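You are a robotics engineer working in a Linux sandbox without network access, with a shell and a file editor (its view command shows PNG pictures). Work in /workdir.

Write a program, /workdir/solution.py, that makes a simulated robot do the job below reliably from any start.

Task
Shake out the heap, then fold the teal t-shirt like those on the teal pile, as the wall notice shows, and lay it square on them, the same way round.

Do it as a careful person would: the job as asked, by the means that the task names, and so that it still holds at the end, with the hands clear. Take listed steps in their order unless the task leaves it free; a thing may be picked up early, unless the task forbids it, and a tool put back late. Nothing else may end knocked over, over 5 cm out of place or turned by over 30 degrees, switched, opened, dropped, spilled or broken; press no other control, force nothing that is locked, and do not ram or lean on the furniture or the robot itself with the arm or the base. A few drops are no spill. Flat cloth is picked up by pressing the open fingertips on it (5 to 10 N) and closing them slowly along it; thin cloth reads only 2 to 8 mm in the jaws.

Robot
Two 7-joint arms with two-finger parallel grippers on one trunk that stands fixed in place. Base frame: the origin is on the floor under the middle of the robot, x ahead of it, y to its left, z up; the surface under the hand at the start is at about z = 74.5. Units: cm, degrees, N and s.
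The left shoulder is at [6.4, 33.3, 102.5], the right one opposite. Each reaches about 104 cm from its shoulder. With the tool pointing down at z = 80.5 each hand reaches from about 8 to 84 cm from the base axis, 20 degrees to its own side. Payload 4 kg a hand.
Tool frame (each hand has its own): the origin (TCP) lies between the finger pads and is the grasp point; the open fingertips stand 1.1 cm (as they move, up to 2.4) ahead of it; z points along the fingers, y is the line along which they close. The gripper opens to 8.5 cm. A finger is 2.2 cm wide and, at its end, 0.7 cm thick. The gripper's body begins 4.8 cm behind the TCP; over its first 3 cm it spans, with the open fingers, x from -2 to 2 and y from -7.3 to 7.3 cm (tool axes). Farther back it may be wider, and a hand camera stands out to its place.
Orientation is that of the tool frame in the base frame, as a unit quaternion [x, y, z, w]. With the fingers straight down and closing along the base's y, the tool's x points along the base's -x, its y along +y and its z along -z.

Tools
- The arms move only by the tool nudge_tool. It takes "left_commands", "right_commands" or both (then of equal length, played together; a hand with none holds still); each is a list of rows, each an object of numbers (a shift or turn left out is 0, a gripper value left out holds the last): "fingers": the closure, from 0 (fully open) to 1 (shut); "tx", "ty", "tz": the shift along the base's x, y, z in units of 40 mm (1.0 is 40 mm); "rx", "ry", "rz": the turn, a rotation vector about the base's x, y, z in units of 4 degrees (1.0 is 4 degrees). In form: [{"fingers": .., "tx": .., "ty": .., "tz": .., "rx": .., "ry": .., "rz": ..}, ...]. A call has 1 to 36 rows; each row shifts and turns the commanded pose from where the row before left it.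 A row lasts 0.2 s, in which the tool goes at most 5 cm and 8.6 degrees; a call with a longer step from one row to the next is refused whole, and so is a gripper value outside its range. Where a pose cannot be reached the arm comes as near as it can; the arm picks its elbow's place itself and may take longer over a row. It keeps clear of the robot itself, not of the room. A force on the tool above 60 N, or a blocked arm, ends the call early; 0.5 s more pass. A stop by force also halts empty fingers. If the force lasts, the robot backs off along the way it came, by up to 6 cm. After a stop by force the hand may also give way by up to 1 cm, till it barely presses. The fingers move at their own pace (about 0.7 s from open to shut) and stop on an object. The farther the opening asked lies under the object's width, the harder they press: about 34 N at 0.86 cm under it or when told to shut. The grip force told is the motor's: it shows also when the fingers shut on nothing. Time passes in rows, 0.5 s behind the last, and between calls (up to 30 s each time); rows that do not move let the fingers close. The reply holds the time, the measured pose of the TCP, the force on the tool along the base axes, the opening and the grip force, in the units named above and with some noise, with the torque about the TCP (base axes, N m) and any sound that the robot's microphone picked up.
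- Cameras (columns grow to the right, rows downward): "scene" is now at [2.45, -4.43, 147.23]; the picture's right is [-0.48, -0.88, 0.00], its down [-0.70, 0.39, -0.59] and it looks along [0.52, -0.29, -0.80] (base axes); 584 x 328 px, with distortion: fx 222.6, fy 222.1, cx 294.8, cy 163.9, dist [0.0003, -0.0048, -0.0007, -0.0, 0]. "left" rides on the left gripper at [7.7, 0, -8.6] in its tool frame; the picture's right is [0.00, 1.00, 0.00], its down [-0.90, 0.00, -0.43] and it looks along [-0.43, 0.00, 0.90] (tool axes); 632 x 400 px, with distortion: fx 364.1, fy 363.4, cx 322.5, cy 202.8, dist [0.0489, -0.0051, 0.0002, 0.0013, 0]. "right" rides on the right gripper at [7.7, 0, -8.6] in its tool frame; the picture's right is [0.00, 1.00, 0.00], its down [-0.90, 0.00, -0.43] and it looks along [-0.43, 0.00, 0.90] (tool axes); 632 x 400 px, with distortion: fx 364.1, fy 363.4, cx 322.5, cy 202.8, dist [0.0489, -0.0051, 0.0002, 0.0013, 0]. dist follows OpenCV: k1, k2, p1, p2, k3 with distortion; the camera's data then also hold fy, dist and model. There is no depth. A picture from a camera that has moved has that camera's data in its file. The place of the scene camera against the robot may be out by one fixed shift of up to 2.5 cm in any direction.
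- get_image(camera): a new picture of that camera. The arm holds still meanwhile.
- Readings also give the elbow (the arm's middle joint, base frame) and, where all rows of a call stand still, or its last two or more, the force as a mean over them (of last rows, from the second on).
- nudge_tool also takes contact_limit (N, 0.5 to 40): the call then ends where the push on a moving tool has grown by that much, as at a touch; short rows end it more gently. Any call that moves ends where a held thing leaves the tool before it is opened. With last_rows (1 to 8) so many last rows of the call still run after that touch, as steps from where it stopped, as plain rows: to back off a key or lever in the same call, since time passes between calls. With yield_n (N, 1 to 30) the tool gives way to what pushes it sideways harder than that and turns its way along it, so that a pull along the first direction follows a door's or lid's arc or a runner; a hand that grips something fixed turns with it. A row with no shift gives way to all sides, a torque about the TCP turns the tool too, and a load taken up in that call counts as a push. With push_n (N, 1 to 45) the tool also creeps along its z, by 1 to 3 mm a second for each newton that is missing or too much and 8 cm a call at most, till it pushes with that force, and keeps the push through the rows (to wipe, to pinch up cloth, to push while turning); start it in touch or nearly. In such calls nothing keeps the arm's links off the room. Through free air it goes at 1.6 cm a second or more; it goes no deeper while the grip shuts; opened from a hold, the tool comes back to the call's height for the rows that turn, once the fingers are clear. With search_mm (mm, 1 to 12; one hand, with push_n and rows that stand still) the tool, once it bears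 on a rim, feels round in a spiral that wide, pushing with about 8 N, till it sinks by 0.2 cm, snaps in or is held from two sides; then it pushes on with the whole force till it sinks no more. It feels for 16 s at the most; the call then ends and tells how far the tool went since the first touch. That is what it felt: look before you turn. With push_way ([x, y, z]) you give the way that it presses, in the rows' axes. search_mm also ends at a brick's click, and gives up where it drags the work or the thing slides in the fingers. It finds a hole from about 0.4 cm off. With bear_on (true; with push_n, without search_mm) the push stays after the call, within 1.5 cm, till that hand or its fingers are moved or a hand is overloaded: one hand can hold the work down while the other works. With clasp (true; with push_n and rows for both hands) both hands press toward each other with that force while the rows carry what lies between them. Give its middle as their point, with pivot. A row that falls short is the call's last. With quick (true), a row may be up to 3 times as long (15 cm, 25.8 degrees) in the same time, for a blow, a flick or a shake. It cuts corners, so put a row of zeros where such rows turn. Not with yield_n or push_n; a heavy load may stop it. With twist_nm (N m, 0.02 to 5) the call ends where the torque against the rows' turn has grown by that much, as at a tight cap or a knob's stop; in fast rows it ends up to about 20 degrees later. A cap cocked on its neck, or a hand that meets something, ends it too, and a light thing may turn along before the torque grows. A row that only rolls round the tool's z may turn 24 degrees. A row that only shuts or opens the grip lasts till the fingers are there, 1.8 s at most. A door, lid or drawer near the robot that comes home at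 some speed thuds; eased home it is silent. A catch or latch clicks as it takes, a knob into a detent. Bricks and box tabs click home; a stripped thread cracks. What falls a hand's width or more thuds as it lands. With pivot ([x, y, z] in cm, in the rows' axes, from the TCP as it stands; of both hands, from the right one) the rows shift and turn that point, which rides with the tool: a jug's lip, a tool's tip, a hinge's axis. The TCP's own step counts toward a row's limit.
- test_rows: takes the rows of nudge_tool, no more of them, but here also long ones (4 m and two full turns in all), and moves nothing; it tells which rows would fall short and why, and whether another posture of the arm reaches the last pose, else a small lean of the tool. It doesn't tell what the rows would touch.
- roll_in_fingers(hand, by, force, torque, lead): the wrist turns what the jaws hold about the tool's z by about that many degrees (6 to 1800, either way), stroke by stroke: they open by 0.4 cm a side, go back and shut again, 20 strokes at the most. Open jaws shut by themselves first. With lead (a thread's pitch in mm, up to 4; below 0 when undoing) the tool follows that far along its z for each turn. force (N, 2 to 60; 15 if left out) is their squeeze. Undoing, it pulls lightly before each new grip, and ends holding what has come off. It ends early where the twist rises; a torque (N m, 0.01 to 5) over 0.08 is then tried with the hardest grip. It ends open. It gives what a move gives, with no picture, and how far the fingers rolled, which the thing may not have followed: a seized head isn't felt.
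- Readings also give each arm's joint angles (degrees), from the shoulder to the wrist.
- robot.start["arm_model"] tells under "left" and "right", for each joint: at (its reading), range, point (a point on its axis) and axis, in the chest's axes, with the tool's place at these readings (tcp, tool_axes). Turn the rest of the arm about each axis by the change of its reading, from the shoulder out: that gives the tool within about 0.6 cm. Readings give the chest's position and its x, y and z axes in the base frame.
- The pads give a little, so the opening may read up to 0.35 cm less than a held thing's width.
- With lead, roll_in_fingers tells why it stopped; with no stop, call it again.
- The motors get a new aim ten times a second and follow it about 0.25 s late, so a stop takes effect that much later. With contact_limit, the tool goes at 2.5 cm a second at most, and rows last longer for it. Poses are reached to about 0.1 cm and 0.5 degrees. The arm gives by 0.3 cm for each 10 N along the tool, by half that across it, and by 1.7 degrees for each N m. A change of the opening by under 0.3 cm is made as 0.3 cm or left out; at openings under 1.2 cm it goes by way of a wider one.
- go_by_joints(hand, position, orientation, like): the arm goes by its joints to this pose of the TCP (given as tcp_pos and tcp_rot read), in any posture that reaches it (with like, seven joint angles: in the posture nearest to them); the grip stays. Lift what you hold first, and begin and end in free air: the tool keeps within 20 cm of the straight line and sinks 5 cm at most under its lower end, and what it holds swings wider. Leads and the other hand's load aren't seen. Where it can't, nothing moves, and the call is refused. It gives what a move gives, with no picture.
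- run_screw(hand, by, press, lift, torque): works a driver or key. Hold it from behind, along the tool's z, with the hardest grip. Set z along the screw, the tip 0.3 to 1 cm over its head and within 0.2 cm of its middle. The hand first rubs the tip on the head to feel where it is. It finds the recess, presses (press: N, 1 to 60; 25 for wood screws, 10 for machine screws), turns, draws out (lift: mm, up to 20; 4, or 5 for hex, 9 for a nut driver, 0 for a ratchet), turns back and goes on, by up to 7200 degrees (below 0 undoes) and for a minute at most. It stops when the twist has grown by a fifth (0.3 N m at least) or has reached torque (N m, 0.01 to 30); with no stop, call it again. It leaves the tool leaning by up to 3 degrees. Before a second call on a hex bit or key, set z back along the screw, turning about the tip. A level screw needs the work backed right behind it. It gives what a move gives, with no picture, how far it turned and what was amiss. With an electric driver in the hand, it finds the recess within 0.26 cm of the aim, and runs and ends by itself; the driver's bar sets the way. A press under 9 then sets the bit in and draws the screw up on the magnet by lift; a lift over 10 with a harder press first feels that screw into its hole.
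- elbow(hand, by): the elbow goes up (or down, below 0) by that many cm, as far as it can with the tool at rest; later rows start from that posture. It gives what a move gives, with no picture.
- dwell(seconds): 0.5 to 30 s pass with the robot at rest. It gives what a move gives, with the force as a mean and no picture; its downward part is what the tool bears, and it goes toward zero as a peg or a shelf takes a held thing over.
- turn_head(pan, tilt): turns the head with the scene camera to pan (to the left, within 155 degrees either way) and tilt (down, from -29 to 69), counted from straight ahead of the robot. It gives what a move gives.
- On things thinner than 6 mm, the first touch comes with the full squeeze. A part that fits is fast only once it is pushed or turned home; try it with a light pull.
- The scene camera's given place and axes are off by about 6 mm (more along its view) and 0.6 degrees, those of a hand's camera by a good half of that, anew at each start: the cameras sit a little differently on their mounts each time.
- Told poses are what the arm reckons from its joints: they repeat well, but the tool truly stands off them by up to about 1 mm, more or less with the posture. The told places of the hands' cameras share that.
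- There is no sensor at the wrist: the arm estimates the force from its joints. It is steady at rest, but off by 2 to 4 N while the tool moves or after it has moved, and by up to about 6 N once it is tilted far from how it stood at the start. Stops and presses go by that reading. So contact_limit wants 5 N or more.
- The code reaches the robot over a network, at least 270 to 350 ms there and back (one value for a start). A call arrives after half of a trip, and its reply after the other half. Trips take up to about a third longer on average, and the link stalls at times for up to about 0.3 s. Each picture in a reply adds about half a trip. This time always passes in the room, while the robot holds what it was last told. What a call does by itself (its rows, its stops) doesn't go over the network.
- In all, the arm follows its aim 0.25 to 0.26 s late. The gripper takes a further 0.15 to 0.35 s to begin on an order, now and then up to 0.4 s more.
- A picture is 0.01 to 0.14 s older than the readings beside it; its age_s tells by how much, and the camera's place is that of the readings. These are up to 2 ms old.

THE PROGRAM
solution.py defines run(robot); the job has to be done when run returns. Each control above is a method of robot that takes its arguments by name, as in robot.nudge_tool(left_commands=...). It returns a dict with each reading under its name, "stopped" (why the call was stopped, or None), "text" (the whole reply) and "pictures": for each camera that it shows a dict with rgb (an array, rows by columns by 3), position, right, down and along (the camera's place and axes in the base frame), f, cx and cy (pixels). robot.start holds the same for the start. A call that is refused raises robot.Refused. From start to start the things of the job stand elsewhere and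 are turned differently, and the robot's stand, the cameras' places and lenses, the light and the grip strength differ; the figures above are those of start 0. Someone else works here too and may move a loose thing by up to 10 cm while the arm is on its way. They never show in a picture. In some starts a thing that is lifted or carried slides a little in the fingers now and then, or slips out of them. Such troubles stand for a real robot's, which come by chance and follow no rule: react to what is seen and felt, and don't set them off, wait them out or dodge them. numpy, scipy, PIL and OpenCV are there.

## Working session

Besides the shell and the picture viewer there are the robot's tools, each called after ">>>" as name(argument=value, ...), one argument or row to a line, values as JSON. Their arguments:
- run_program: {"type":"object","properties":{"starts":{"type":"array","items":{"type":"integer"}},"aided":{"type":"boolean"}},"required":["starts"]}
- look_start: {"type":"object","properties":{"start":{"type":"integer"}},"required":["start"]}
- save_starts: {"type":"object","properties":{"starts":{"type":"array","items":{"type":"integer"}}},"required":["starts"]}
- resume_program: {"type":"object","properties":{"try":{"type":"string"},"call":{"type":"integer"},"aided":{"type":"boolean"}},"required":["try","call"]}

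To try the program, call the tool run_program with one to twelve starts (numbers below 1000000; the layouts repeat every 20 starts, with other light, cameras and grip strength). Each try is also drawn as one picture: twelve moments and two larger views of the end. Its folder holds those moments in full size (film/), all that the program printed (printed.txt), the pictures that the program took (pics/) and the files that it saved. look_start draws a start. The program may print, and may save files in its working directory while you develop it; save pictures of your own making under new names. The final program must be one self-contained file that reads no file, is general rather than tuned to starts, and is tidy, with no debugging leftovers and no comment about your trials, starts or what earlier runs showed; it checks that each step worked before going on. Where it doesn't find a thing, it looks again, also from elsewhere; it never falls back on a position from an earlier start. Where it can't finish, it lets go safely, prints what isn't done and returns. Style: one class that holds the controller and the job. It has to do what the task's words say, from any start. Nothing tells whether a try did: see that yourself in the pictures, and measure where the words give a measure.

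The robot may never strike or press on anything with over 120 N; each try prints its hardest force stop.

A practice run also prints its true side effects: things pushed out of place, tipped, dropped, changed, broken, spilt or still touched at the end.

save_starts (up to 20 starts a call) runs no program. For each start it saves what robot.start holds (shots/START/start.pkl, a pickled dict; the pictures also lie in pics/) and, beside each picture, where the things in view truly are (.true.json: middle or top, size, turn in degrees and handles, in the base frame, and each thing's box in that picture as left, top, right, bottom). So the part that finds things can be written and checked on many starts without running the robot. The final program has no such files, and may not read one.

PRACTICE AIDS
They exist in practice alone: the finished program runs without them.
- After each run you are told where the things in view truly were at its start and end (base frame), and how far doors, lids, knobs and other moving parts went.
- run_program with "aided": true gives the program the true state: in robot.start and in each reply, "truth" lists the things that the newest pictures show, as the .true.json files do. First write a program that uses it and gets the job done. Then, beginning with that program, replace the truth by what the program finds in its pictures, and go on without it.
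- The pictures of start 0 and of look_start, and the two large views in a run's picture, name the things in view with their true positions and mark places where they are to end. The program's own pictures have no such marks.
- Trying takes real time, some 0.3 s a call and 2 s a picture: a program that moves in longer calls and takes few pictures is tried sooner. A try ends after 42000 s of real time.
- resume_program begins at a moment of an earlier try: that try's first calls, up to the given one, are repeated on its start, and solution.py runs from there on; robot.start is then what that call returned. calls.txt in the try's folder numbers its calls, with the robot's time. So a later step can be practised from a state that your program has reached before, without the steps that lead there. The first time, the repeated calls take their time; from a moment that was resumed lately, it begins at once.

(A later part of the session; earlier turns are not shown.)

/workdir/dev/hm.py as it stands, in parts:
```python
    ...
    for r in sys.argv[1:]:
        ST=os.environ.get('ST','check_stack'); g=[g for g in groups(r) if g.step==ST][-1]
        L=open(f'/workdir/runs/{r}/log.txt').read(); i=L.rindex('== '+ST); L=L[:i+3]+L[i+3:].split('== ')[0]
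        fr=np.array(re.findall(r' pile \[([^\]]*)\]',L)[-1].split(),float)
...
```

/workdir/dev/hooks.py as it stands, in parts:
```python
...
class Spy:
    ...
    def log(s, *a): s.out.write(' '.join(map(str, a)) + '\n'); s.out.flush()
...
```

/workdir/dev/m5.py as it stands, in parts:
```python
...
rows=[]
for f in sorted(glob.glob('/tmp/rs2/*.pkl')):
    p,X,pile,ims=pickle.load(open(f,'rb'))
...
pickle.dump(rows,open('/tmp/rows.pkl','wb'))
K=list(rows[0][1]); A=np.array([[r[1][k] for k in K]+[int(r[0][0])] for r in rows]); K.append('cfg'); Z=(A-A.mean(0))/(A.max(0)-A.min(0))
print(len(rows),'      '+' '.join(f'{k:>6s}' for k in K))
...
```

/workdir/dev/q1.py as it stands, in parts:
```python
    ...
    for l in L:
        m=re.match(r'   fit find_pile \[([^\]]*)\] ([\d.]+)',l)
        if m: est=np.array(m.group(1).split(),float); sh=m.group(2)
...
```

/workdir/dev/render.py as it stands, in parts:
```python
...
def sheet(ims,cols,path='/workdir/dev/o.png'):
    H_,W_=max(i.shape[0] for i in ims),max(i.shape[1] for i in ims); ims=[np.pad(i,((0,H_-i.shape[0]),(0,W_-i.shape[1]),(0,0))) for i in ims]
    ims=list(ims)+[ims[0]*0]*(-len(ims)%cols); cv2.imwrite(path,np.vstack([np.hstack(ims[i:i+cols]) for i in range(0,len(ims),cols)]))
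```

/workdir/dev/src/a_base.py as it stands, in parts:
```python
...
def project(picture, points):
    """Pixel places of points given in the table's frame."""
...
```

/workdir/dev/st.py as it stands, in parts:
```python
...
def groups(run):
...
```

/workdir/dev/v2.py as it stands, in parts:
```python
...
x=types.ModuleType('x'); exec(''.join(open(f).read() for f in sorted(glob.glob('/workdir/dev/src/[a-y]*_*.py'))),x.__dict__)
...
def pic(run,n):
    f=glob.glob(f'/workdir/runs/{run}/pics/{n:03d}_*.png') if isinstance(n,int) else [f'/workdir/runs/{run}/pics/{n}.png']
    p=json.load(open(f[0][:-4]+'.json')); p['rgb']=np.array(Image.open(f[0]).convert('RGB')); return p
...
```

```bash
cd /workdir/dev; cat loc.py cloth.py hands.py; cat m0.py fl2.py
```

```text
"""local robot = mock arms + my cloth model.  S=Sim(srcdir, overrides); S.c = ShirtFolder"""
import sys,os,glob,types,time,pickle
sys.path.insert(0,'/workdir/dev')
import cloth as CL, hands as HS, render as RD, mock as MK
import numpy as np, cv2
from scipy.spatial.transform import Rotation as Rot
np.set_printoptions(precision=1,suppress=True,linewidth=170)
PAT=dict(hem=(25,0),pit=(25.3,40),cuff=(30,38.8),tip=(37,50.5),sh=(22.5,61),neck=(7.5,65.7))
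class Robot(MK.Mock):
    def __init__(s,x,n=0,**kw):
        super().__init__(n); s.x=x; s.w=HS.World(H=PAT,**{**dict(Lb=1.55,mu_c=.8,mu_t=.45),**kw}); s.c=s.w.c; s.c.set_pile(65.7,76.2,-4); s.H=dict(zip(('left','right'),s.w.h)); s.film=None; s.verbose=True
        s.sync()
    def tab(s,p,R): return s.x.AXES@(p-s.x.ORIGIN),s.x.AXES@R
    def sync(s):
        for h in s.arm: s.H[h].p,s.H[h].R=s.tab(*s.arm[h].fk(s.q[h])[:2])
    def rep(s):
        for h in s.arm: s.gap[h]=0 if s.H[h].read<.01 else min(s.H[h].read,.9) if s.H[h].state=='held' else s.H[h].read
        r=super().rep()
        for h in s.arm:
            c,Rm,_,_=s.arm[h].fk(s.q[h]); z=c[2]-74.5+(2.4-s.x.fingertip_retreat(s.gap[h]))*Rm[2,2]-1.1*abs(Rm[2,0])-(s.gap[h]/2+.7)*abs(Rm[2,1]); r[h+'_ft_force']=np.array([0,0,9. if z<1 else 0])
        return r
    def nudge_tool(s,left_commands=None,right_commands=None,quick=False,**kw):
        C={h:r for h,r in (('left',left_commands),('right',right_commands)) if r}; n=len(next(iter(C.values()))); cur={h:s.arm[h].fk(s.q[h])[:2] for h in C}
        for i in range(n):
            for h in C:
                r=C[h][i]; p,R=cur[h]
                cur[h]=p+4*np.array([r[k] for k in('tx','ty','tz')]),Rot.from_rotvec(np.radians(4*np.array([r[k] for k in('rx','ry','rz')]))).as_matrix()@R
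                if 'fingers' in r: s.H[h].aim=8.5*(1-r['fingers'])
            s.w.advance(.22,[s.tab(*cur[h]) if h in C else None for h in ('left','right')])
            if s.film is not None and any(len(h.ids) for h in s.w.h): s.film.append(s.c.X.copy())
        s.w.advance(.6); r=super().nudge_tool(left_commands,right_commands,quick)
        if s.verbose and (r['text'] or s.clear[0]<11): print('  ',r['text'].strip(),'clear',s.clear)
        return r
    def elbow(s,hand,by): return s.rep()
    def get_image(s,camera):
        x=s.x; p=dict(s.start['pictures'][camera]); c,Rm,_,_=s.arm[camera].fk(s.q[camera])
        p.update(position=c+Rm@[7.7,0,-8.6],right=Rm@[0,1,0],down=Rm@[-.903,0,-.43],along=Rm@[-.43,0,.903])
        im=np.full(p['rgb'].shape,(150,160,158),np.uint8); Hh,W=im.shape[:2]
        poly=x.place(s.c.pile,np.array([(-1,-1),(1,-1),(1,1),(-1,1)])*[14.3,18.3]); P=x.outline(np.r_[poly,poly[:1]])[0]
        cv2.fillPoly(im,[(np.stack(x.project(p,np.c_[P,0*P[:,0]+3.3]),1).clip(-3e3,3e3)*8).astype(np.int32)],(40,110,115),shift=3)
        X=s.c.X.astype(float); al=x.AXES@p['along']; z=(X-x.AXES@(p['position']-x.ORIGIN))@al
        tid,B,D=RD.raster(np.stack(x.project(p,X),1),z,s.c.T,W,Hh); m=tid>=0; im=im.reshape(-1,3); im[m]=RD.cloth_pixels(s.c,X,tid[m],B[m],al).clip(0,255)
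        p['rgb']=im.reshape(Hh,W,3); return {'pictures':{camera:p}}
class Sim:
    def __init__(s,src='src',over={},n=0,extra='',**kw):
        s.x=x=types.ModuleType('x'); exec(''.join(open(f).read() for f in sorted(glob.glob(f'/workdir/dev/{src}/[a-y]*_*.py')))+extra,x.__dict__); x.__dict__.update(over)
        s.r=Robot(x,n,**kw); s.cl=s.r.c; s.f=x.ShirtFolder(s.r); s.f.pile=np.array(s.cl.pile,float); s.ims=[]
    def flat(s,u,v,turn,up=False):
        m=s.x.place([u,v,turn],[0,32]); s.cl.flat(*m,turn+90,up); s.r.w.advance(.4)
    def snap(s,tag='',box=(-50,40,40,122),sc=3.6,el=90,X=None):
        im=np.ascontiguousarray(RD.view(s.cl,X,box=box,s=sc,el=el)); cv2.putText(im,f'{tag} {(s.cl.X if X is None else X)[:,2].max():.1f}',(3,12),0,.4,(0,0,255),1)
        for u in range(-40,41,10): cv2.line(im,(int((u-box[0])*sc),im.shape[0]-8),(int((u-box[0])*sc),im.shape[0]),(0,0,0))
        s.ims.append(im); return im
    def do(s,*steps,snap=True):
        for st in steps:
            t=time.time(); getattr(s.f,st)(); s.f.play(); print(st,f'{time.time()-t:.0f}s',flush=True)
            if snap: s.snap(st)
    def at(s,*P): return np.array([s.r.w.at(*p) for p in P])
    def save(s,k): pickle.dump((s.cl.X.copy(),s.cl.pile),open(f'/tmp/{k}.pkl','wb'))
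    def load(s,k):
        X,p=pickle.load(open(f'/tmp/{k}.pkl','rb')); s.put(X); s.cl.set_pile(*p); s.f.pile=np.array(p,float)
    def put(s,X):
        for h in s.r.w.h: h.drop()
        s.cl.x[:,:s.cl.n]=X.T; s.cl.v[:]=0; s.cl.stamp+=5; s.cl.still=0; s.r.w.advance(.1)
    def side(s,tag='',X=None):
        """view from the left (v to the right), for hanging shapes"""
        X=np.array(s.cl.X if X is None else X,float); Y=np.c_[X[:,1]-80,X[:,2]+45,-X[:,0]+60]; p=s.cl.pile; s.cl.pile=(300,0,0); im=s.snap(tag,X=Y); s.cl.pile=p; return im
def branch(S,jobs,par=1):
    """run each job (callable) in a forked copy; gather the images"""
    out=[]; tag=os.getpid()
    for a in range(0,len(jobs),par):
        ps=[]
        for i in range(a,min(a+par,len(jobs))):
            sys.stdout.flush(); p=os.fork()
            if not p:
                S.ims=[]
                try: jobs[i]()
                except Exception as e: print('ERR',i,repr(e)); S.ims+=[np.zeros((20,20,3),np.uint8)]*2
                pickle.dump(S.ims,open(f'/tmp/br{tag}_{i}.pkl','wb')); sys.stdout.flush(); os._exit(0)
            ps.append(p)
        for p in ps: os.waitpid(p,0)
    for i in range(len(jobs)): out+=pickle.load(open(f'/tmp/br{tag}_{i}.pkl','rb'))
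    return out
"""My own rough two-layer t-shirt simulator (table frame, z from the table top)."""
import numpy as np, scipy.sparse as sp, cv2
from scipy.spatial import Delaunay, cKDTree
from jit import *
F=np.float32; I=np.int32
HALF=dict(hem=(22.5,0),pit=(22.5,44),cuff=(29.5,38.5),tip=(35.5,48.5),sh=(22,61.5),neck=(8.5,65.5))
def seg(a,b,h):
    n=max(1,round(np.hypot(*np.subtract(b,a))/h)); return list(np.linspace(a,b,n+1)[:-1])
def mesh(h,H=HALF):
    P=[];T=[];side=[];ids={}
    for f in (0,1):
        drop=(1.8,8.0)[f]; a=np.linspace(0,np.pi/2,200); arc=np.c_[H['neck'][0]*np.cos(a),H['neck'][1]-drop*np.sin(a)]
        s=np.r_[0,np.cumsum(np.hypot(*np.diff(arc,axis=0).T))]; t=np.linspace(0,s[-1],round(s[-1]/h)+1); arc=np.c_[np.interp(t,s,arc[:,0]),np.interp(t,s,arc[:,1])]; arc[-1,0]=0
        O=[];S=[]
        for a,b,sewn in (((0,0),H['hem'],0),(H['hem'],H['pit'],1),(H['pit'],H['cuff'],1),(H['cuff'],H['tip'],0),(H['tip'],H['sh'],1),(H['sh'],H['neck'],1)):
            q=seg(a,b,h); O+=q; S+=[sewn or (k==0 and a!=(0,0)) for k in range(len(q))]
        O+=list(arc); S+=[1]+[0]*(len(arc)-1); O=np.array(O); O=np.r_[O,O[-2:0:-1]*[-1,1]]; S=S+S[-2:0:-1]
        gx,gy=np.meshgrid(np.arange(-40,40)*h,np.arange(0,90)*h*.866); gx=gx+(np.arange(90)%2)[:,None]*h/2
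        G=np.c_[gx.ravel(),gy.ravel()]+f*np.array([.5*h,.29*h])+np.random.default_rng(f).normal(0,.04*h,(gx.size,2)); c=O.astype(F)
        G=np.array([g for g in G if abs(g[0])<40 and g[1]<70 and cv2.pointPolygonTest(c,(float(g[0]),float(g[1])),True)>.55*h])
        Q=np.r_[O,G]
        for it in range(4):
            t=Delaunay(Q).simplices; t=t[[cv2.pointPolygonTest(c,tuple(map(float,m)),True)>.05 for m in Q[t].mean(1)]]
            if it<3:
                acc=np.zeros_like(Q); np.add.at(acc,t.ravel(),np.repeat(Q[t].mean(1),3,0)); n=np.bincount(t.ravel(),minlength=len(Q)); Q[len(O):]=(acc/np.maximum(n,1)[:,None])[len(O):]
        m=[]
        for k,q in enumerate(Q):
            key=tuple(q.round(3)) if k<len(O) and S[k] else (f,k)+(0,)
            if key not in ids: ids[key]=len(P); P.append([*q,0 if len(key)==2 else 2*f-1])
            m.append(ids[key])
        t=np.array(m)[t]; T.append(t if f else t[:,::-1]); side+=[f]*len(t)
    return np.array(P),np.vstack(T),np.array(side)
def batches(C,dummy,rng):
    todo=list(rng.permutation(len(C))); out=[]
    while todo:
        used=set(); b=[]; k=0
        while len(b)<16 and k<min(len(todo),200):
            if used.isdisjoint(C[todo[k]]): used.update(C[todo[k]]); b.append(todo.pop(k))
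            else: k+=1
        out+=b+[-1]*(16-len(b))
    return np.array(out)
class Cloth:
    def __init__(s,h=1.9,Lb=1.3,mu_t=.5,mu_c=.4,th=.2,dt=6e-4,drag=1.0,H=HALF):
        rng=np.random.default_rng(0); s.h=h; s.dt=dt; s.th=th; s.H=H
        s.M,s.T,s.side=mesh(h,H); M,T=s.M,s.T; s.n=n=len(M); s.N=N=(n+4+15)//16*16
        s.x,s.xp,s.v,s.f,s.nrm=(np.zeros((3,N),F) for _ in range(5)); s.w=np.zeros(N,F); s.w[:n]=1
        s.x[:,n:]=np.array([[0],[80],[400]])+np.arange(N-n)*3
        em={}
        for k,t in enumerate(T):
            for a in range(3): em.setdefault(tuple(sorted((t[a],t[(a+1)%3]))),[]).append((t[(a+2)%3],s.side[k]))
        s.opp=np.array([[o[0][0],o[-1][0] if len(o)>1 else -1] for o in em.values()]); s.heal=None
        s.E=E=np.array(list(em)); Hg=np.array([[*e,o[0][0],o[1][0]] for e,o in em.items() if len(o)==2 and o[0][1]==o[1][1]])
        A=sp.coo_matrix((np.ones(2*len(E)),(E.ravel(),E[:,::-1].ravel())),(n,n)).tocsr(); s.avg=(sp.diags(1/np.asarray(A.sum(1)).ravel())@A).astype(F)
        P=M[:,:2]; L=np.linalg.norm(P[E[:,0]]-P[E[:,1]],axis=1); s.L=L
        cr=lambda a,b:a[:,0]*b[:,1]-a[:,1]*b[:,0]
        area=np.abs(cr(P[T[:,1]]-P[T[:,0]],P[T[:,2]]-P[T[:,0]])).sum()/2/n
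        e=P[Hg[:,1]]-P[Hg[:,0]]; le=np.linalg.norm(e,axis=1); W=np.zeros((len(Hg),4)); hs=0
        for k in (2,3):
            d=P[Hg[:,k]]-P[Hg[:,0]]; hk=np.abs(cr(e,d))/le; t=(d*e).sum(1)/le**2; W[:,k]=1/hk; W[:,0]-=(1-t)/hk; W[:,1]-=t/hk; hs=hs+hk
        Kb=981*Lb**3/area*le/(hs/2)
        o=batches(E,n,rng); ei=np.where(o[:,None]<0,[n,n+1],E[o]).T.astype(I).copy(); eL=np.where(o<0,3,L[o]).astype(F); s.ne=len(o)
        o=batches(Hg,n,rng); hi=np.where(o[:,None]<0,n+np.arange(4),Hg[o]).T.astype(I).copy(); hW=np.where(o[:,None]<0,0,W[o]).T.astype(F).copy(); hK=Kb[o].astype(F); s.nh=len(o)
        x,xp,v,f,w=s.x,s.xp,s.v,s.f,s.w; s.p=p=np.zeros(16,F); s.pi=pi=np.zeros(4,I); s.set_pile(66,76,0)
        def integrate():
            X=ld(x); U=ld(v); Nn=ld(s.nrm); Fo=ld(f); Wv=ld(w); vn=dot(U,Nn); k=vn*(vabs(vn)*(.03*drag)+1.0*drag); st(xp,X)
            a=[Fo[j]-Nn[j]*k-U[j]*(.5*drag) for j in range(3)]; a[2]=a[2]-981
            st(x,[X[j]+(U[j]+a[j]*Wv*dt)*dt for j in range(3)])
        def stretch():
            a,b=ld(ei); A,B=gat(x,a),gat(x,b); wa,wb=gat(w,a),gat(w,b); d=sub(B,A); l=sqrt(dot(d,d)+1e-8); C=l-ld(eL)
            C=sel(C<0,C*.02,C*.7)/(l*(wa+wb+1e-6)); sca(x,a,add(A,scl(d,C*wa))); sca(x,b,sub(B,scl(d,C*wb)))
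        def bend():
            ii=ld(hi); Wk=ld(hW); C=None; X0=gat(x,ii[0])
            for k in (1,2,3): t=scl(sub(gat(x,ii[k]),X0),Wk[k]); C=t if C is None else add(C,t)
            C=scl(C,ld(hK)*(vmin(dot(C,C),4)*.2+1))
            for k in range(4): sca(f,ii[k],sub(gat(f,ii[k]),scl(C,Wk[k])))
        def world():
            X=ld(x); Xp=ld(xp); Wv=ld(w)
            def push(X,dist,nv,mu):
                pen=vmax(th/2-dist,0)*Wv; X=add(X,scl(nv,pen)); d=sub(X,Xp); t=sub(d,scl(nv,dot(d,nv)))
                return sub(X,scl(t,vmin(pen*mu*rsqrt(dot(t,t)+1e-16),1)))
            c,sn=par(p,4),par(p,5); a=X[0]-par(p,2); b=X[1]-par(p,3); lx=a*c+b*sn; ly=b*c-a*sn
            dx=lx-clamp(lx,-13.1,13.1); dy=ly-clamp(ly,-17.4,17.4); q=[dx*c-dy*sn,dx*sn+dy*c,vmax(X[2]-2.7,0)+1e-5]; l=sqrt(dot(q,q))
            X=push(X,l-1.2,scl(q,1/l),mu_c*1.2)
            q=[X[0]*0,vmin(X[1]-49.4,0),X[2]-clamp(X[2],-2.5,-1)+1e-6]; l=sqrt(dot(q,q)); X=push(X,l-1,scl(q,1/l),mu_t)
            X=[vmax(X[0],-68),vmin(X[1],121.5),vmax(X[2],-74.4)]; st(x,X); st(v,scl(sub(X,Xp),1/dt))
        s.kint,s.kstr,s.kbend,s.kworld=(Kernel(k) for k in (integrate,stretch,bend,world))
        s.lists=[]; CAP=600000; AC=80000; s.iota=np.arange(AC,dtype=I); s.perm=np.zeros(AC,I); HB=19
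        s.Tt=T.T.astype(I).copy(); s.Et=E.T.astype(I).copy(); s.cand=cand=np.zeros((2,CAP+32),I); act=np.zeros((2,AC+32),I); s.act=act
        s.stamp=0; s.known=np.zeros(0,np.int64); s.ncross=0; s.fixes=0
        for kind in 'te':
            nb=len(T) if kind=='t' else len(E); na=n if kind=='t' else nb
            B=np.zeros((7,nb+32),F); B[:3,nb:]=1e5; Bi=np.zeros(nb+32,I); A=np.zeros((7,na),F); Ai=np.zeros(na,I); lo=np.zeros(na,I); hi_=np.zeros(na,I)
            ci=np.zeros((4,AC),I); cw=np.zeros((4,AC),F); cm=np.zeros((4,AC),F); cn=np.zeros((3,AC),F); cr0=np.zeros((3,AC),F); cth=np.zeros(AC,F); ck=np.zeros(AC,I); cs=np.zeros(AC,I)
            hk=np.zeros(1<<HB,I); hv=np.zeros((6,1<<HB),F)
            def broad():
                a=old(A); b=ld(B); d=sub(a[:3],b[:3]); u=sub(a[3:6],b[3:6]); u2=dot(u,u)+1e-6; r=a[6]+b[6]+u2*rsqrt(u2)*par(p,0)
                emit(dot(d,d)<r*r,cand,[old(Ai),ld(Bi)])
            def geom(a,b):
                if kind=='t':
                    ii=[a]+gat(s.Tt,b); X=[gat(x,i) for i in ii]; e1=sub(X[2],X[1]); e2=sub(X[3],X[1]); q=sub(X[0],X[1])
                    a11,a12,a22,b1,b2=dot(e1,e1)+1e-6,dot(e1,e2),dot(e2,e2)+1e-6,dot(q,e1),dot(q,e2); det=1/(a11*a22-a12*a12+1e-7)
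                    s_=(b1*a22-b2*a12)*det; t_=(b2*a11-b1*a12)*det; inner=(s_>0)&(t_>0)&(s_+t_<1)
                    s1=clamp(b1/a11,0,1); t2=clamp(b2/a22,0,1); t3=clamp((b2-b1+a11-a12)/(a11+a22-2*a12),0,1); s3=1-t3
                    d1=s1*(s1*a11-2*b1); d2=t2*(t2*a22-2*b2); d3=s3*(s3*a11+2*t3*a12-2*b1)+t3*(t3*a22-2*b2)
                    m=d1<d2; sb=m&s1; tb=andn(m,t2); m=d3<vmin(d1,d2); s_=sel(inner,s_,sel(m,s3,sb)); t_=sel(inner,t_,sel(m,t3,tb))
                    Wk=[const(1),s_+t_-1,-s_,-t_]; r=sub(q,add(scl(e1,s_),scl(e2,t_))); bad=ieq(a,ii[1])|ieq(a,ii[2])|ieq(a,ii[3])
                else:
                    ii=gat(s.Et,a)+gat(s.Et,b); X=[gat(x,i) for i in ii]; e1=sub(X[1],X[0]); e2=sub(X[3],X[2]); q=sub(X[0],X[2])
                    a11,a12,a22,b1,b2=dot(e1,e1)+1e-6,dot(e1,e2),dot(e2,e2)+1e-6,dot(q,e1),dot(q,e2)
                    s_=clamp((a12*b2-b1*a22)/(a11*a22-a12*a12+1e-5),0,1); t_=clamp((a12*s_+b2)/a22,0,1); s_=clamp((a12*t_-b1)/a11,0,1)
                    inner=(s_>0)&(s_<1)&(t_>0)&(t_<1); Wk=[1-s_,s_,t_-1,-t_]; r=sub(add(q,scl(e1,s_)),scl(e2,t_))
                    bad=ieq(ii[0],ii[2])|ieq(ii[0],ii[3])|ieq(ii[1],ii[2])|ieq(ii[1],ii[3])
                return ii,Wk,r,inner,bad,s_,t_
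            def mix(arr,ii,Wk):
                X0=gat(arr,ii[0]); r=None
                for k in (1,2,3): t=scl(sub(gat(arr,ii[k]),X0),Wk[k]); r=t if r is None else add(r,t)
                return r
            def narrow():
                a,b=ld(cand); ii,Wk,r,inner,bad,s_,t_=geom(a,b); l=sqrt(dot(r,r)+1e-12); u=mix(v,ii,Wk)
                ok=l+vmin(dot(u,r)/l,0)*par(p,0)*1.3<th+.06+sqrt(dot(u,u))*par(p,0)*.5
                if kind=='e': ok=ok&(inner|(l<th*.6))
                else: ok=ok&(inner|(l<th*1.6))
                emit(andn(bad,ok),act,[a,b])
            def setup():
                a,b=gat(act,ld(s.perm)); ii,Wk,r,inner,bad,s_,t_=geom(a,b); l=sqrt(dot(r,r)+1e-12); nv=scl(r,1/l)
                key=iadd(imul(a,iconst(16384)),b) if kind=='t' else iadd(imul(iadd(a,b),iconst(16411)),imul(a,b))
< truncated lines 210-226 >
...len(E),I)
        def xbroad():
            a=old(xA['A']); b=ld(xB['B']); d=sub(a[:3],b[:3]); u=sub(a[3:6],b[3:6]); r=(a[6]+b[6])*.92+sqrt(dot(u,u))*par(p,0); emit(dot(d,d)<r*r,cand,[old(xA['Ai']),ld(xB['Bi'])])
        def cross(a,b): return [a[1]*b[2]-a[2]*b[1],a[2]*b[0]-a[0]*b[2],a[0]*b[1]-a[1]*b[0]]
        def xnarrow():
            a,b=ld(cand); ii=gat(s.Et,a)+gat(s.Tt,b); X=[gat(x,i) for i in ii]; d=sub(X[1],X[0]); e1=sub(X[3],X[2]); e2=sub(X[4],X[2]); pp=cross(d,e2); det=1/(dot(e1,pp)+1e-9)
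            o=sub(X[0],X[2]); q=cross(o,e1); u_=dot(o,pp)*det; v_=dot(d,q)*det; w_=dot(e2,q)*det; bad=None
            for i in ii[:2]:
                for j in ii[2:]: bad=ieq(i,j) if bad is None else bad|ieq(i,j)
            emit(andn(bad,(u_>0)&(v_>0)&(u_+v_<1)&(w_>0)&(w_<1)),act,[a,b])
        s.kxb=Kernel(xbroad,s.xlo,s.xhi,CAP); s.kxn=Kernel(xnarrow,cap=AC-32)
        s.t=0; s.still=0
        s.VT=sp.coo_matrix((np.ones(T.size,F),(T.ravel(),np.repeat(np.arange(len(T)),3))),(n,len(T))).tocsr(); s.count=0
    def set_pile(s,u,v,deg): s.pile=(u,v,deg); s.p[2:6]=u,v,np.cos(np.radians(deg)),np.sin(np.radians(deg))
    @property
    def X(s): return s.x[:,:s.n].T
    def flat(s,u,v,deg,face_up=False):
        a=np.radians(deg-90); sg=1 if face_up else -1; px=s.M[:,0]*sg; py=s.M[:,1]-32
        s.x[:,:s.n]=u+px*np.cos(a)-py*np.sin(a),v+px*np.sin(a)+py*np.cos(a),s.th*1.1+sg*s.M[:,2]*s.th*.55; s.v[:]=0; s.still=0
    def near(s,px,py): return int(np.argmin(np.hypot(s.M[:,0]-px,s.M[:,1]-py)))
    def contacts(s,T):
        s.p[0]=T; s.stamp+=1; s.pi[:2]=(s.stamp-1)*7%1000003,s.stamp*7%1000003; n=s.n
        xv=np.concatenate([s.x[:,:n],s.v[:,:n]]); ax=int(np.argmax(xv[:3].std(1))); vm=min(1.,2*T*float(np.abs(xv[3+ax]-xv[3+ax].mean()).max()))
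        for L in s.lists:
            if L['kind']=='t':
                q=[xv.take(i,1) for i in s.Tt]; c=(q[0]+q[1]+q[2])*F(1/3); r=np.sqrt(np.max([((k[:3]-c[:3])**2).sum(0) for k in q],0))
                if s.count%4==0:
                    a,b=q[1][:3]-q[0][:3],q[2][:3]-q[0][:3]; nn=s.VT@np.stack([a[1]*b[2]-a[2]*b[1],a[2]*b[0]-a[0]*b[2],a[0]*b[1]-a[1]*b[0]],1); s.nrm[:,:n]=(nn/(np.linalg.norm(nn,axis=1)[:,None]+.3)).T
            else:
                q=[xv.take(i,1) for i in s.Et]; c=(q[0]+q[1])*F(.5); r=np.sqrt(((q[0][:3]-c[:3])**2).sum(0))
            o=np.argsort(c[ax]); nb=L['nb']; B=L['B']; B[:6,:nb]=c.take(o,1); B[6,:nb]=r[o]; L['Bi'][:nb]=o; key=B[ax,:nb]; R=s.h*.75
            if L['kind']=='t':
                o=np.argsort(xv[ax]); L['A'][:6]=xv.take(o,1); L['A'][6]=s.th*.6; L['Ai'][:]=o; k=L['A'][ax]
                L['lo'][:]=4*np.searchsorted(key,k-R-vm); L['hi'][:]=4*np.searchsorted(key,k+R+vm)
            else:
                L['A'][:]=B[:,:nb]; L['A'][6]+=s.th*.2; L['Ai'][:]=o; L['lo'][:]=4*(s.iota[:nb]+1); L['hi'][:]=4*np.searchsorted(key,key+1.2*s.h+vm)
            m=L['broad'].f(len(L['Ai'])); L['m']=m; s.cand[:,m:m+16]=0 if L['kind']=='e' else [[s.T[0,0]],[0]]
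            m=L['narrow'].f(m) if m else 0; nbt=(m+15)//16; L['n']=16*nbt
            if m:
                s.perm[:16*nbt]=np.minimum(s.iota[:nbt,None]+s.iota[:16]*nbt,m-1).ravel(); L['setup'].f(16*nbt)
        key=s.lists[0]['B'][ax,:len(s.T)]; k=s.lists[1]['A'][ax]; s.xlo[:]=4*np.searchsorted(key,k-s.h*1.1); s.xhi[:]=4*np.searchsorted(key,k+s.h*1.1)
        s.xm=m=s.kxb.f(len(k)); s.cand[:,m:m+16]=0; s.x0=s.x.copy()
    def untangle(s):
        from scipy.sparse.csgraph import connected_components
        links=np.zeros((0,5),I); x=s.x
        for it in range(8):
            m=s.kxn.f(s.xm); a,b=s.act[0,:m].astype(np.int64),s.act[1,:m]; key=a*65536+b
            new=~np.isin(key,s.known) if m else key
            if not m or not new.any(): break
            links=np.r_[links,np.c_[s.E[a[new]],s.T[b[new]]]]; ids,inv=np.unique(links,return_inverse=True); inv=inv.reshape(-1,5)
            lab=np.arange(len(ids))
            for _ in range(20):
                old=lab.copy(); np.minimum.at(lab,inv.ravel(),np.repeat(lab[inv].min(1),5)); lab=lab[lab]
                if (old==lab).all(): break
            wt=np.where(s.w[ids]>0,1,30.); tot=np.bincount(lab,wt)+1e-9
            for j in range(3):
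                x[j,ids]=s.x0[j,ids]+(np.bincount(lab,wt*(x[j,ids]-s.x0[j,ids]))/tot)[lab]; s.v[j,ids]=(np.bincount(lab,wt*s.v[j,ids])/tot)[lab]
            s.fixes+=1
        s.known=key; s.ncross=m
    def plan(s):
        vm=float(np.sqrt(((s.v[:,:s.n]**2).sum(0)).max())); s.vmax=vm
        return int(np.clip(.6/(vm+1)/s.dt/4,1,4))*4
    def step(s,k):
        s.contacts(k*s.dt); s.count+=1; sol=[(L['solve'].f,L['n']) for L in s.lists if L['n']]; N=s.N
        for i in range(k):
            if i%4==0: s.f[:]=0; s.kbend.f(s.nh)
            s.kint.f(N); s.kstr.f(s.ne)
            for f,m in sol: f(m)
            s.kworld.f(N)
        s.untangle()
        for L in s.lists:
            if L['n']: L['save'].f(L['n'])
        V=s.v[:,:s.n]; V+=((s.avg@V.T).T-V)*(s.w[:s.n]*F(25*k*s.dt)); s.t+=k*s.dt
    def run(s,T):
        t=s.t+T
        while s.t<t: s.step(s.plan())
"""Gripper model on top of my cloth simulator (table frame, z from the table top)."""
from cloth import *
from scipy.spatial.transform import Rotation as Rot
def down(close,tilt=0,az=0):
    """tool frame: fingers closing along azimuth close"""
    a=np.radians(close); y=np.array([np.cos(a),np.sin(a),0]); z=np.array([0,0,-1.]); R=np.c_[np.cross(y,z),y,z]
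    b=np.radians(az); return Rot.from_rotvec(np.radians(tilt)*np.array([np.sin(b),-np.cos(b),0])).as_matrix()@R
def tip_ahead(gap): return 2.4-1.3*(gap/8.5)**2.6
class Hand:
    def __init__(s,cl):
        s.c=cl; s.p=np.array([0,0,200.]); s.R=down(0); s.gap=8.5; s.aim=8.5; s.ids=np.zeros(0,int); s.loc=np.zeros((0,3)); s.state='open'; s.read=8.5; s.layers=0; s.depth=99
    def local(s): return (s.c.X-s.p)@s.R
    def drop(s):
        c=s.c; c.w[s.ids]=1; had=len(s.ids); s.ids=np.zeros(0,int); s.state='open'; c.still=0
        if had:
            v=c.v.copy(); near=np.r_[np.linalg.norm(c.X-s.p,axis=1)<9,np.zeros(c.N-c.n,bool)]
            for i in range(14): c.v[:]=0; c.step(1 if i<8 else 2)
            c.v[:]=v*~near
    def fingers(s,dt):
        c=s.c
        if s.aim>s.gap+1e-6:
            if len(s.ids): s.drop()
            s.gap=min(s.aim,s.gap+12*dt); s.read=s.gap; s.state='open'
        elif s.aim<s.gap-1e-6 and s.state!='held':
            g=max(s.aim,s.gap-6*dt); tz=tip_ahead(s.gap)
            if s.state=='open':
                L=s.local(); pad=(np.abs(L[:,0])<1.1+.42*c.h)&(L[:,2]<tz+.7+1.1*abs(s.R[2,0]))&(L[:,2]>-4)&(c.w[:c.n]>0)
                if (pad&(np.abs(L[:,1])<s.gap/2+1.2)).any():
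                    i=np.nonzero(pad&(np.abs(np.abs(L[:,1])-s.gap/2-.35)<.5*c.h)&(L[:,2]>tz-3))[0]
                    s.ids=i; s.loc=L[i].copy(); s.sg=np.sign(L[i,1]); c.w[i]=0; s.state='closing'; s.z0=c.X[i,2].copy(); s.g0=s.gap
                    s.mid=np.nonzero(pad&(np.abs(L[:,1])<s.gap/2)&(c.w[:c.n]>0))[0]
            if s.state=='closing':
                c.still=0; y=s.loc[:,1]-s.sg*(s.gap-g)/2; s.loc[:,1]=s.sg*np.maximum(s.sg*y,.3+.8*(s.z0-.1).clip(0,1.2))
                L=(c.X[s.mid]-s.p)@s.R; over=L[:,1]-L[:,1].clip(-g/2-.2,g/2+.2)
                c.v[:,s.mid]+=(-s.R[:,1][:,None]*over*(9000*dt)+np.array([0,0,2200*dt])[:,None]).astype(F)
                if g<.9:
                    L=s.local(); i=np.union1d(s.ids,s.mid[np.abs(L[s.mid,1])<1.3]); i=i[(L[i,2]<tz+1.2)]
                    c.w[s.ids]=1; s.ids=i; s.loc=L[i].copy(); c.w[i]=0; s.state='held' if len(i) else 'open'
                    s.read=min(2.5,.14+.018*len(i)*(c.h/1.9)**2); s.gap=g=s.read
            if s.state!='held': s.gap=s.read=g
    def drive(s,p,R,dt):
        s.p,s.R=p,R
        if len(s.ids):
            T=s.loc@R.T+p
            if s.state=='closing': T[:,2]=s.z0
            T[:,2]=np.maximum(T[:,2],.1); s.c.v[:,s.ids]=((T-s.c.X[s.ids])/dt).T
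class World:
    def __init__(s,**kw):
        s.c=Cloth(**kw); s.h=[Hand(s.c),Hand(s.c)]; s.t=0; s.awake=0; s.on_frame=None; s.ft=0
    def advance(s,T,goal=None):
        """goal: per hand (p,R) or None"""
        c=s.c; goal=goal or [None,None]; A=[]
        for h,g in zip(s.h,goal):
            g=g or (h.p,h.R); A.append((h.p.copy(),h.R.copy(),np.asarray(g[0],float),Rot.from_matrix(g[1]@h.R.T).as_rotvec()))
            if len(h.ids) and (np.abs(A[-1][2]-h.p).max()>1e-3 or np.abs(A[-1][3]).max()>1e-4): c.still=0
        t=0
        while t<T-1e-9:
            sleep=c.still>.25
            if sleep: dt=min(.02,T-t)
            else:
                k=c.plan(); dt=k*c.dt
            t+=dt; f=min(1,t/T)
            for h,(p0,R0,p1,w) in zip(s.h,A):
                h.fingers(dt); th=np.linalg.norm(w)*f; R=R0
                if th>1e-9:
                    a=w*f/th; K=np.array([[0,-a[2],a[1]],[a[2],0,-a[0]],[-a[1],a[0],0]]); R=(np.eye(3)+np.sin(th)*K+(1-np.cos(th))*K@K)@R0
                h.drive(p0+(p1-p0)*f,R,dt)
            if not sleep:
                c.step(k); s.awake+=dt
                moving=any(len(h.ids) and (h.state=='closing' or np.abs(a[2]-a[0]).max()>1e-3) for h,a in zip(s.h,A))
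                c.still=c.still+dt if not moving and np.percentile(np.abs(c.v[:,:c.n:7]).max(0),97)<.7 else 0
                if c.still>.25: c.v[:]=0
        s.t+=t
    # direct helpers for strategy tests
    def pinch(s,spots,gap=4.5):
        for h,q in zip(s.h,spots):
            if q is None: continue
            h.drop(); h.gap=h.aim=gap; h.R=down(q[2]); h.p=np.array([q[0],q[1],(q[3] if len(q)>3 else 0)+2.3]); h.aim=0
        s.advance(gap/6+.1)
    def path(s,L=None,R=None,speed=22,turn=(0,0)):
        n=len(L if L is not None else R)
        for k in range(n):
            g=[None if P is None else (np.array(P[k],float),Rot.from_euler('z',a/n,degrees=True).as_matrix()@h.R) for P,h,a in zip((L,R),s.h,turn)]
            s.advance(max(.05,max(np.linalg.norm(x[0]-h.p) for x,h in zip(g,s.h) if x)/speed),g)
    def release(s,which=(0,1),wait=.8):
        s.advance(.3)
        for k in which: s.h[k].aim=5
        s.advance(wait)
    def at(s,px,py): return s.c.X[s.c.near(px,py)].astype(float)
def crossings(c):
    X=c.X.astype(float); E,T=c.E,c.T
    m=cKDTree(X[E].mean(1)).sparse_distance_matrix(cKDTree(X[T].mean(1)),c.h*1.15,output_type='ndarray'); e,t=E[m['i']],T[m['j']]
    k=~(e[:,:,None]==t[:,None,:]).any((1,2)); e,t=e[k],t[k]
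    o=X[e[:,0]]; d=X[e[:,1]]-o; a=X[t[:,0]]; e1=X[t[:,1]]-a; e2=X[t[:,2]]-a; p=np.cross(d,e2); det=(e1*p).sum(1)+1e-12; s=o-a; u=(s*p).sum(1)/det; q=np.cross(s,e1); v=(d*q).sum(1)/det; w=(e2*q).sum(1)/det
    k=(u>0)&(v>0)&(u+v<1)&(w>0)&(w<1); e,t=e[k],t[k]; far=np.linalg.norm(c.M[e[:,0],:2]-c.M[t[:,0],:2],axis=1)>5
    return int((~far).sum()),int(far.sum()),e,t
def hang(w,m0,m1,r=2.2):
    """start hanging from two pattern points, hands along v"""
    c=w.c
    for h in w.h: h.drop()
    d=np.subtract(m1,m0); D=np.hypot(*d); e=d/D; nrm=np.array([e[1],-e[0]]); P=c.M[:,:2]-m0
    sg=1 if (P@nrm).mean()>0 else -1
    rng=np.random.default_rng(int(D*100)); a=P@e; b=P@nrm*sg
    c.x[:,:c.n]=c.M[:,2]*.13*sg+.8*np.sin(a/7+rng.uniform(0,6))*b/50+.004*np.minimum(b,0)**2*rng.choice([-1,1]),a-D/2+76,85-b; c.v[:]=0; c.still=0; c.stamp+=5
    for h,m in zip(w.h,(m0,m1)):
        j=np.nonzero(np.hypot(*(c.M[:,:2]-m).T)<r)[0]; h.R=down(90); h.p=c.X[j].mean(0).astype(float); h.ids=j; h.loc=h.local()[j]; c.w[j]=0; h.state='held'; h.aim=h.gap=0
    return D
from fl3 import *
k=int(sys.argv[1]); t=time.time(); th=.2
S=Sim(mu_t=.6,mu_c=.8,th=th,**CFG[k]); x=S.x; M=S.cl.M; W=S.r.w; S.cl.set_pile(300,0,0)
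def roll(a,z,at,R0):
    s=a-at; arc=np.pi*R0*.92; t=np.clip(s/arc,0,1)*np.pi; r=R0-z; e=np.maximum(s-arc,0)
    return np.where(s>0,at+r*np.sin(t)-e,a),np.where(s>0,R0-r*np.cos(t),z)
def settle(X,T):
    S.put(X); S.cl.still=0; W.advance(T); X=S.cl.X.astype(float); print(f'{time.time()-t:.0f}s',np.ptp(X[:,0]).round(1),X[:,2].max().round(1),HS.crossings(S.cl)[:2],S.cl.vmax,flush=True); return X
a,y,z=-M[:,0],M[:,1]+52,th*1.1-M[:,2]*th*.55
a,z=roll(-a,z,11.2,2.3); X=settle(np.c_[-a,y,z],.7)
a,z=roll(X[:,0],X[:,2],10.6,2.8); X=settle(np.c_[a,X[:,1],z],.9); S.save(f'ss{k}')
y,z=roll(-(X[:,1]-52),X[:,2],-33.5,X[:,2].max()+1.3); y=-y
X=settle(np.c_[X[:,0],y+30,z],1.2); P=X[:,:2]-(X[:,:2].max(0)+X[:,:2].min(0))/2
X=settle(np.c_[x.place(F,P),X[:,2]],.5); stats(S,F,'pk'); close(S,F,'pk',0); S.save(f'pp{k}')
RD.sheet(S.ims,6,f'o{k}.png')
"""flip studies, second version"""
from fl import *
F=np.array([-22.5,72.5,9])
def fold(a,z,at,R0):
    """fold the part with a>at back over, about a roll of radius R0"""
    s=a-at; arc=np.pi*R0*.8; th=np.clip(s/arc,0,1)*np.pi; r=R0-z
    return np.where(s>0,at+r*np.sin(th)-np.maximum(s-arc,0),a),np.where(s>0,R0-r*np.cos(th),z)
def build(h,Lb,mu_t=.6,mu_c=.8,th=.15,yf=31.2,**k):
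    S=Sim(h=h,Lb=Lb,mu_t=mu_t,mu_c=mu_c,th=th,**k); x=S.x; M=S.cl.M; W=S.r.w
    a,y,z=-M[:,0],M[:,1].copy(),th*1.1-M[:,2]*th*.55
    a,z=fold(-a,z,13.3,.6); a=-a; a,z=fold(a,z,13.2,.9)
    S.put(np.c_[a,y+52,z]); S.cl.still=0; W.advance(1.); X=S.cl.X.astype(float); print('strip',np.ptp(X[:,0]),X[:,2].max(),HS.crossings(S.cl)[:2])
    y,z=fold(-(X[:,1]-52),X[:,2],-yf,X[:,2].max()+.15); y=-y
    S.put(np.c_[x.place(F,np.c_[X[:,0],y-(y.max()+y.min())/2]),z]); S.cl.still=0; W.advance(1.5); print(HS.crossings(S.cl)[:2]); return S
def front(S,tag):
    X=S.cl.X.astype(float); P=S.x.within(F,X[:,:2]); p=S.cl.pile; S.cl.pile=(300,0,0)
    S.snap(tag,box=(-18,50,48,85),sc=3.4,X=np.c_[P[:,0],X[:,2]+52,P[:,1]+40]); S.cl.pile=p
if __name__=='__main__':
    k=int(sys.argv[1]); t=time.time(); S=build(1.25,(1.0,1.3)[k-1],dt=(5e-4,3.5e-4)[k-1]); stats(S,F,'pk'); close(S,F,'pk',0); S.save(f'pp{k}'); print(time.time()-t)
    x=S.x; f=S.f; L,R=x.L,x.R; P=x.within(F,S.cl.X[:,:2]); w=np.ptp(P[:,0]); size=np.array([w,np.ptp(P[:,1])]); pile=np.r_[x.place(F,[(w+28.6)/2+2.2,0]),F[2]]; S.cl.set_pile(*pile)
    W=S.r.w; st={}; V=np.r_[x.unit(F[2]+90),0]; paths={}
    for i,(hand,y) in enumerate(((L,4),(R,23))):
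        p=x.stance(hand,x.place(F,[-w/2+2.35,y-size[1]/2]),F[2],5.5,scoop=18,pitch=25,firm=True); tips,ax=p[:3],x.attitude(p)
        h=W.h[i]; h.drop(); h.gap=h.aim=5.5; h.R=ax; h.p=tips-2.4*ax[:,2]-[0,0,.4]; h.aim=0; st[i]=tips+[0,0,1.5],ax
    W.advance(1.2)
    for i,y in enumerate((4,23)):
        tips,ax=st[i]; end=np.r_[x.place(pile,[14.3-2.5,y-size[1]/2]),6.8]
        sh=np.interp(np.linspace(0,1,20),[0,.13,.3,.58,.76,1],[0,.1,.27,.6,.8,1]); z=np.interp(sh,[0,.1,.27,.6,.8,1],[tips[2],9,17,19,19,6.8])
        paths[i]=[(np.r_[(tips+s*(end-tips))[:2],zz],Rot.from_rotvec(V*np.radians((0,53)[i])*s).as_matrix()@ax) for s,zz in zip(sh,z)]
    for a in range(0,20,4): direct(S,{i:p[a:a+4] for i,p in paths.items()}); front(S,str(a))
    for h in W.h: h.aim=3
    W.advance(1.5); stats(S,pile,'027'); close(S,pile,'027'); print(time.time()-t)
    RD.sheet(S.ims[:2]+S.ims[-2:]+S.ims[2:-2],5,f'o{k}.png')
```

```bash
cd /workdir/dev; sed -e 's#/tmp/rs2#/tmp/rs3#' -e 's#/(A.max(0)-A.min(0))#/(A.max(0)-A.min(0)+1e-9)#' m5.py > m8.py; cat >> m8.py <<'E'
print('--- Ry=24 only')
sel=[r for r in rows if r[1]['Ry']<27]
K=list(rows[0][1]); A=np.array([[r[1][k] for k in K]+[int(r[0][0])] for r in sel]); K.append('cfg'); Z=(A-A.mean(0))/(A.max(0)-A.min(0)+1e-9)
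for m in rows[0][2]:
    y=np.array([r[2][m] for r in sel]); c=np.linalg.lstsq(np.c_[Z,0*y+1],y,rcond=None)[0]; res=y-np.c_[Z,0*y+1]@c
    print(f'{m:6s}{c[-1]:6.2f} '+' '.join(f'{v:6.2f}' for v in c[:-1]),f' sd {y.std():.2f} res {res.std():.2f}')
E
python3 m8.py
```

```text
303         skew     mu    top  early     rr   roll    ang     Ry    end     Lx    Ry2     Lz    gap   bite     Lb    cfg
w      31.32  -0.22   0.43   2.54   0.50  -1.46   0.13  -0.32   0.02   0.10  -0.04   0.14   1.25   1.07   0.07  -0.07   1.25  sd 2.58 res 2.31
h      35.46   0.21  -0.48  -0.43  -0.37   0.60   0.63   0.37   1.71  -0.01  -0.04   0.71  -0.13  -0.67   0.15  -0.19   0.79  sd 1.49 res 1.06
cx      2.99  -0.58  -0.60  -1.12   0.04  -1.02  -1.08   0.09  -1.28   0.80   1.67   0.43  -1.05  -0.52  -0.11  -0.53   0.80  sd 1.83 res 1.46
cy     -2.20   0.07   0.11  -0.50  -0.02  -0.29   0.10   0.14   0.28  -0.08  -1.05   1.08  -0.00  -0.38   0.21   0.06  -0.33  sd 0.78 res 0.56
an      4.85   2.36   1.24   2.76  -0.81   3.41  -4.06  -1.60   3.23  -1.16   7.65   0.58   0.18   1.69   0.47   1.01   1.29  sd 5.94 res 4.66
fill    0.82   0.01  -0.03  -0.01  -0.00   0.04   0.00   0.01   0.01  -0.00  -0.01  -0.00  -0.00  -0.02  -0.02   0.00  -0.00  sd 0.04 res 0.03
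neck    0.24   0.58   0.57   2.05  -0.42   0.52  -1.08  -0.35   5.64  -0.53   0.97  -0.08  -0.26   0.22  -0.36  -0.35   0.19  sd 3.17 res 1.79
shear   1.45   0.60   0.61   3.67  -0.98   0.75  -1.61  -0.94  16.52  -1.28   0.61   0.16  -0.02   0.53  -0.95   0.47  -0.27  sd 7.83 res 2.79
med     1.83  -0.05   0.21  -0.22  -0.00  -0.03  -0.01  -0.09   0.00  -0.06  -0.12  -0.05  -0.11   0.02   0.10   0.15   0.20  sd 0.33 res 0.29
p95     3.54   0.08   0.35  -0.26   0.04  -0.06  -0.18  -0.16   0.93  -0.03  -0.10  -0.01  -0.15   0.25   0.03   0.15   0.47  sd 0.69 res 0.45
mx      4.25   0.08   0.49  -0.27   0.03  -0.09  -0.25  -0.14   0.90   0.02  -0.20  -0.01  -0.11   0.38   0.07   0.19   0.50  sd 0.81 res 0.60
--- Ry=24 only
w      31.34  -1.67   0.68   3.20   0.92  -2.60   0.61  -1.17  -0.14  -0.36   0.05  -0.51   1.79   1.67   1.09   0.14   1.99  sd 2.75 res 2.03
h      34.69   0.59  -0.64  -0.62  -0.21   0.90  -0.65   0.17  -0.14  -0.16   0.47   0.57  -0.36  -0.73   0.02  -0.29   0.87  sd 1.07 res 0.74
cx      3.47  -0.50  -0.90  -1.61  -0.15  -0.98  -0.64   0.79  -0.06   1.12   1.10   0.39  -0.73  -0.93   0.13  -0.92   0.65  sd 1.74 res 1.34
cy     -2.33   0.11   0.01  -0.51  -0.02  -0.38  -0.22   0.34   0.10   0.17  -0.86   1.09  -0.12  -0.61   0.06  -0.05  -0.12  sd 0.67 res 0.44
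an      3.46   3.99   1.16   1.30  -1.04   5.96  -5.17  -0.68  -1.76  -2.57   7.13   2.67  -0.04   0.65   0.25   0.45   1.33  sd 5.66 res 3.91
fill    0.82   0.02  -0.02   0.01  -0.00   0.04  -0.00   0.00   0.01  -0.02  -0.01   0.00  -0.01  -0.01  -0.03   0.00  -0.01  sd 0.04 res 0.03
neck   -2.19   0.36   0.63   2.80  -0.57   1.47  -1.68  -0.06  -0.16  -0.55   1.26   0.24  -0.37  -0.05  -0.06  -0.47   0.03  sd 2.10 res 1.59
shear  -5.71   1.27   0.11   2.10  -0.48   2.69  -1.49   0.08  -0.18  -0.78   0.85   0.37  -0.87  -0.59  -0.49  -0.33  -0.20  sd 2.36 res 1.85
med     1.82  -0.03   0.17  -0.31  -0.06   0.09   0.09   0.04   0.06   0.09  -0.20   0.07  -0.06  -0.04   0.04   0.11   0.11  sd 0.28 res 0.23
p95     3.11   0.19   0.46  -0.35  -0.09   0.02   0.03   0.19  -0.06   0.19  -0.11   0.13  -0.14   0.14  -0.00   0.01   0.51  sd 0.53 res 0.41
mx      3.84   0.17   0.62  -0.37  -0.16  -0.00  -0.12   0.29  -0.07   0.19  -0.20   0.12  -0.13   0.27   0.09  -0.11   0.57  sd 0.70 res 0.56
```

```bash
cd /workdir/dev; cat > z1.py <<'E'
from st import *
ims=[]
for k in sys.argv[1:]:
    r=f'029_start{k}' if '_' not in k else k
    g=[g for g in groups(r) if g.step=='check_stack'][-1]
    L=open(f'/workdir/runs/{r}/log.txt').read(); i=L.rindex('== check_stack'); L=L[:i+3]+L[i+3:].split('== ')[0]
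    fr=np.array(re.findall(r' pile \[([^\]]*)\]',L)[-1].split(),float)
    for n in g.pics[1:3]:
        p=pic(r,n); c,w=x.project(p,np.r_[fr[:2],5.]); c=int(np.clip(c,170,632-170)); w=int(np.clip(w,170,400-170))
        im=p['rgb'][w-170:w+170,c-170:c+170].astype(np.float32); m=im.sum(2); teal=(im[...,1]>im[...,0]*1.3)
        im=(im/np.percentile(im[...,1][teal],99)*215).clip(0,255).astype(np.uint8)
        ims.append(cv2.resize(im,None,fx=1.8,fy=1.8,interpolation=cv2.INTER_CUBIC))
sheet(ims,int(os.environ.get('C',2)))
E
python3 z1.py 40 43; cp o.png o1.png; python3 z1.py 46 49; cp o.png o2.png; cat q1.py
```

```text
import re,glob,numpy as np
np.set_printoptions(precision=1,suppress=True,linewidth=200)
for f in sorted(glob.glob('../runs/02[78]_start*/log.txt')):
    L=open(f).read().split('\n'); est=None; out=[]
    for l in L:
        m=re.match(r'   fit find_pile \[([^\]]*)\] ([\d.]+)',l)
        if m: est=np.array(m.group(1).split(),float); sh=m.group(2)
        if 'push_pile' in l: est=None
        p=re.findall(r'\[([^\[\]]*)\]',l.split(' pile ')[1]) if ' pile [' in l else []
        if p and est is not None:
            p=[np.array(q.split(),float) for q in p]; out.append(f"u{est[0]:.0f} {sh} top{est-p[0]} "+(f"low{est-p[1]}" if len(p)>1 else '')); est=None
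    print(f[8:19],' | '.join(out[:4]))
```

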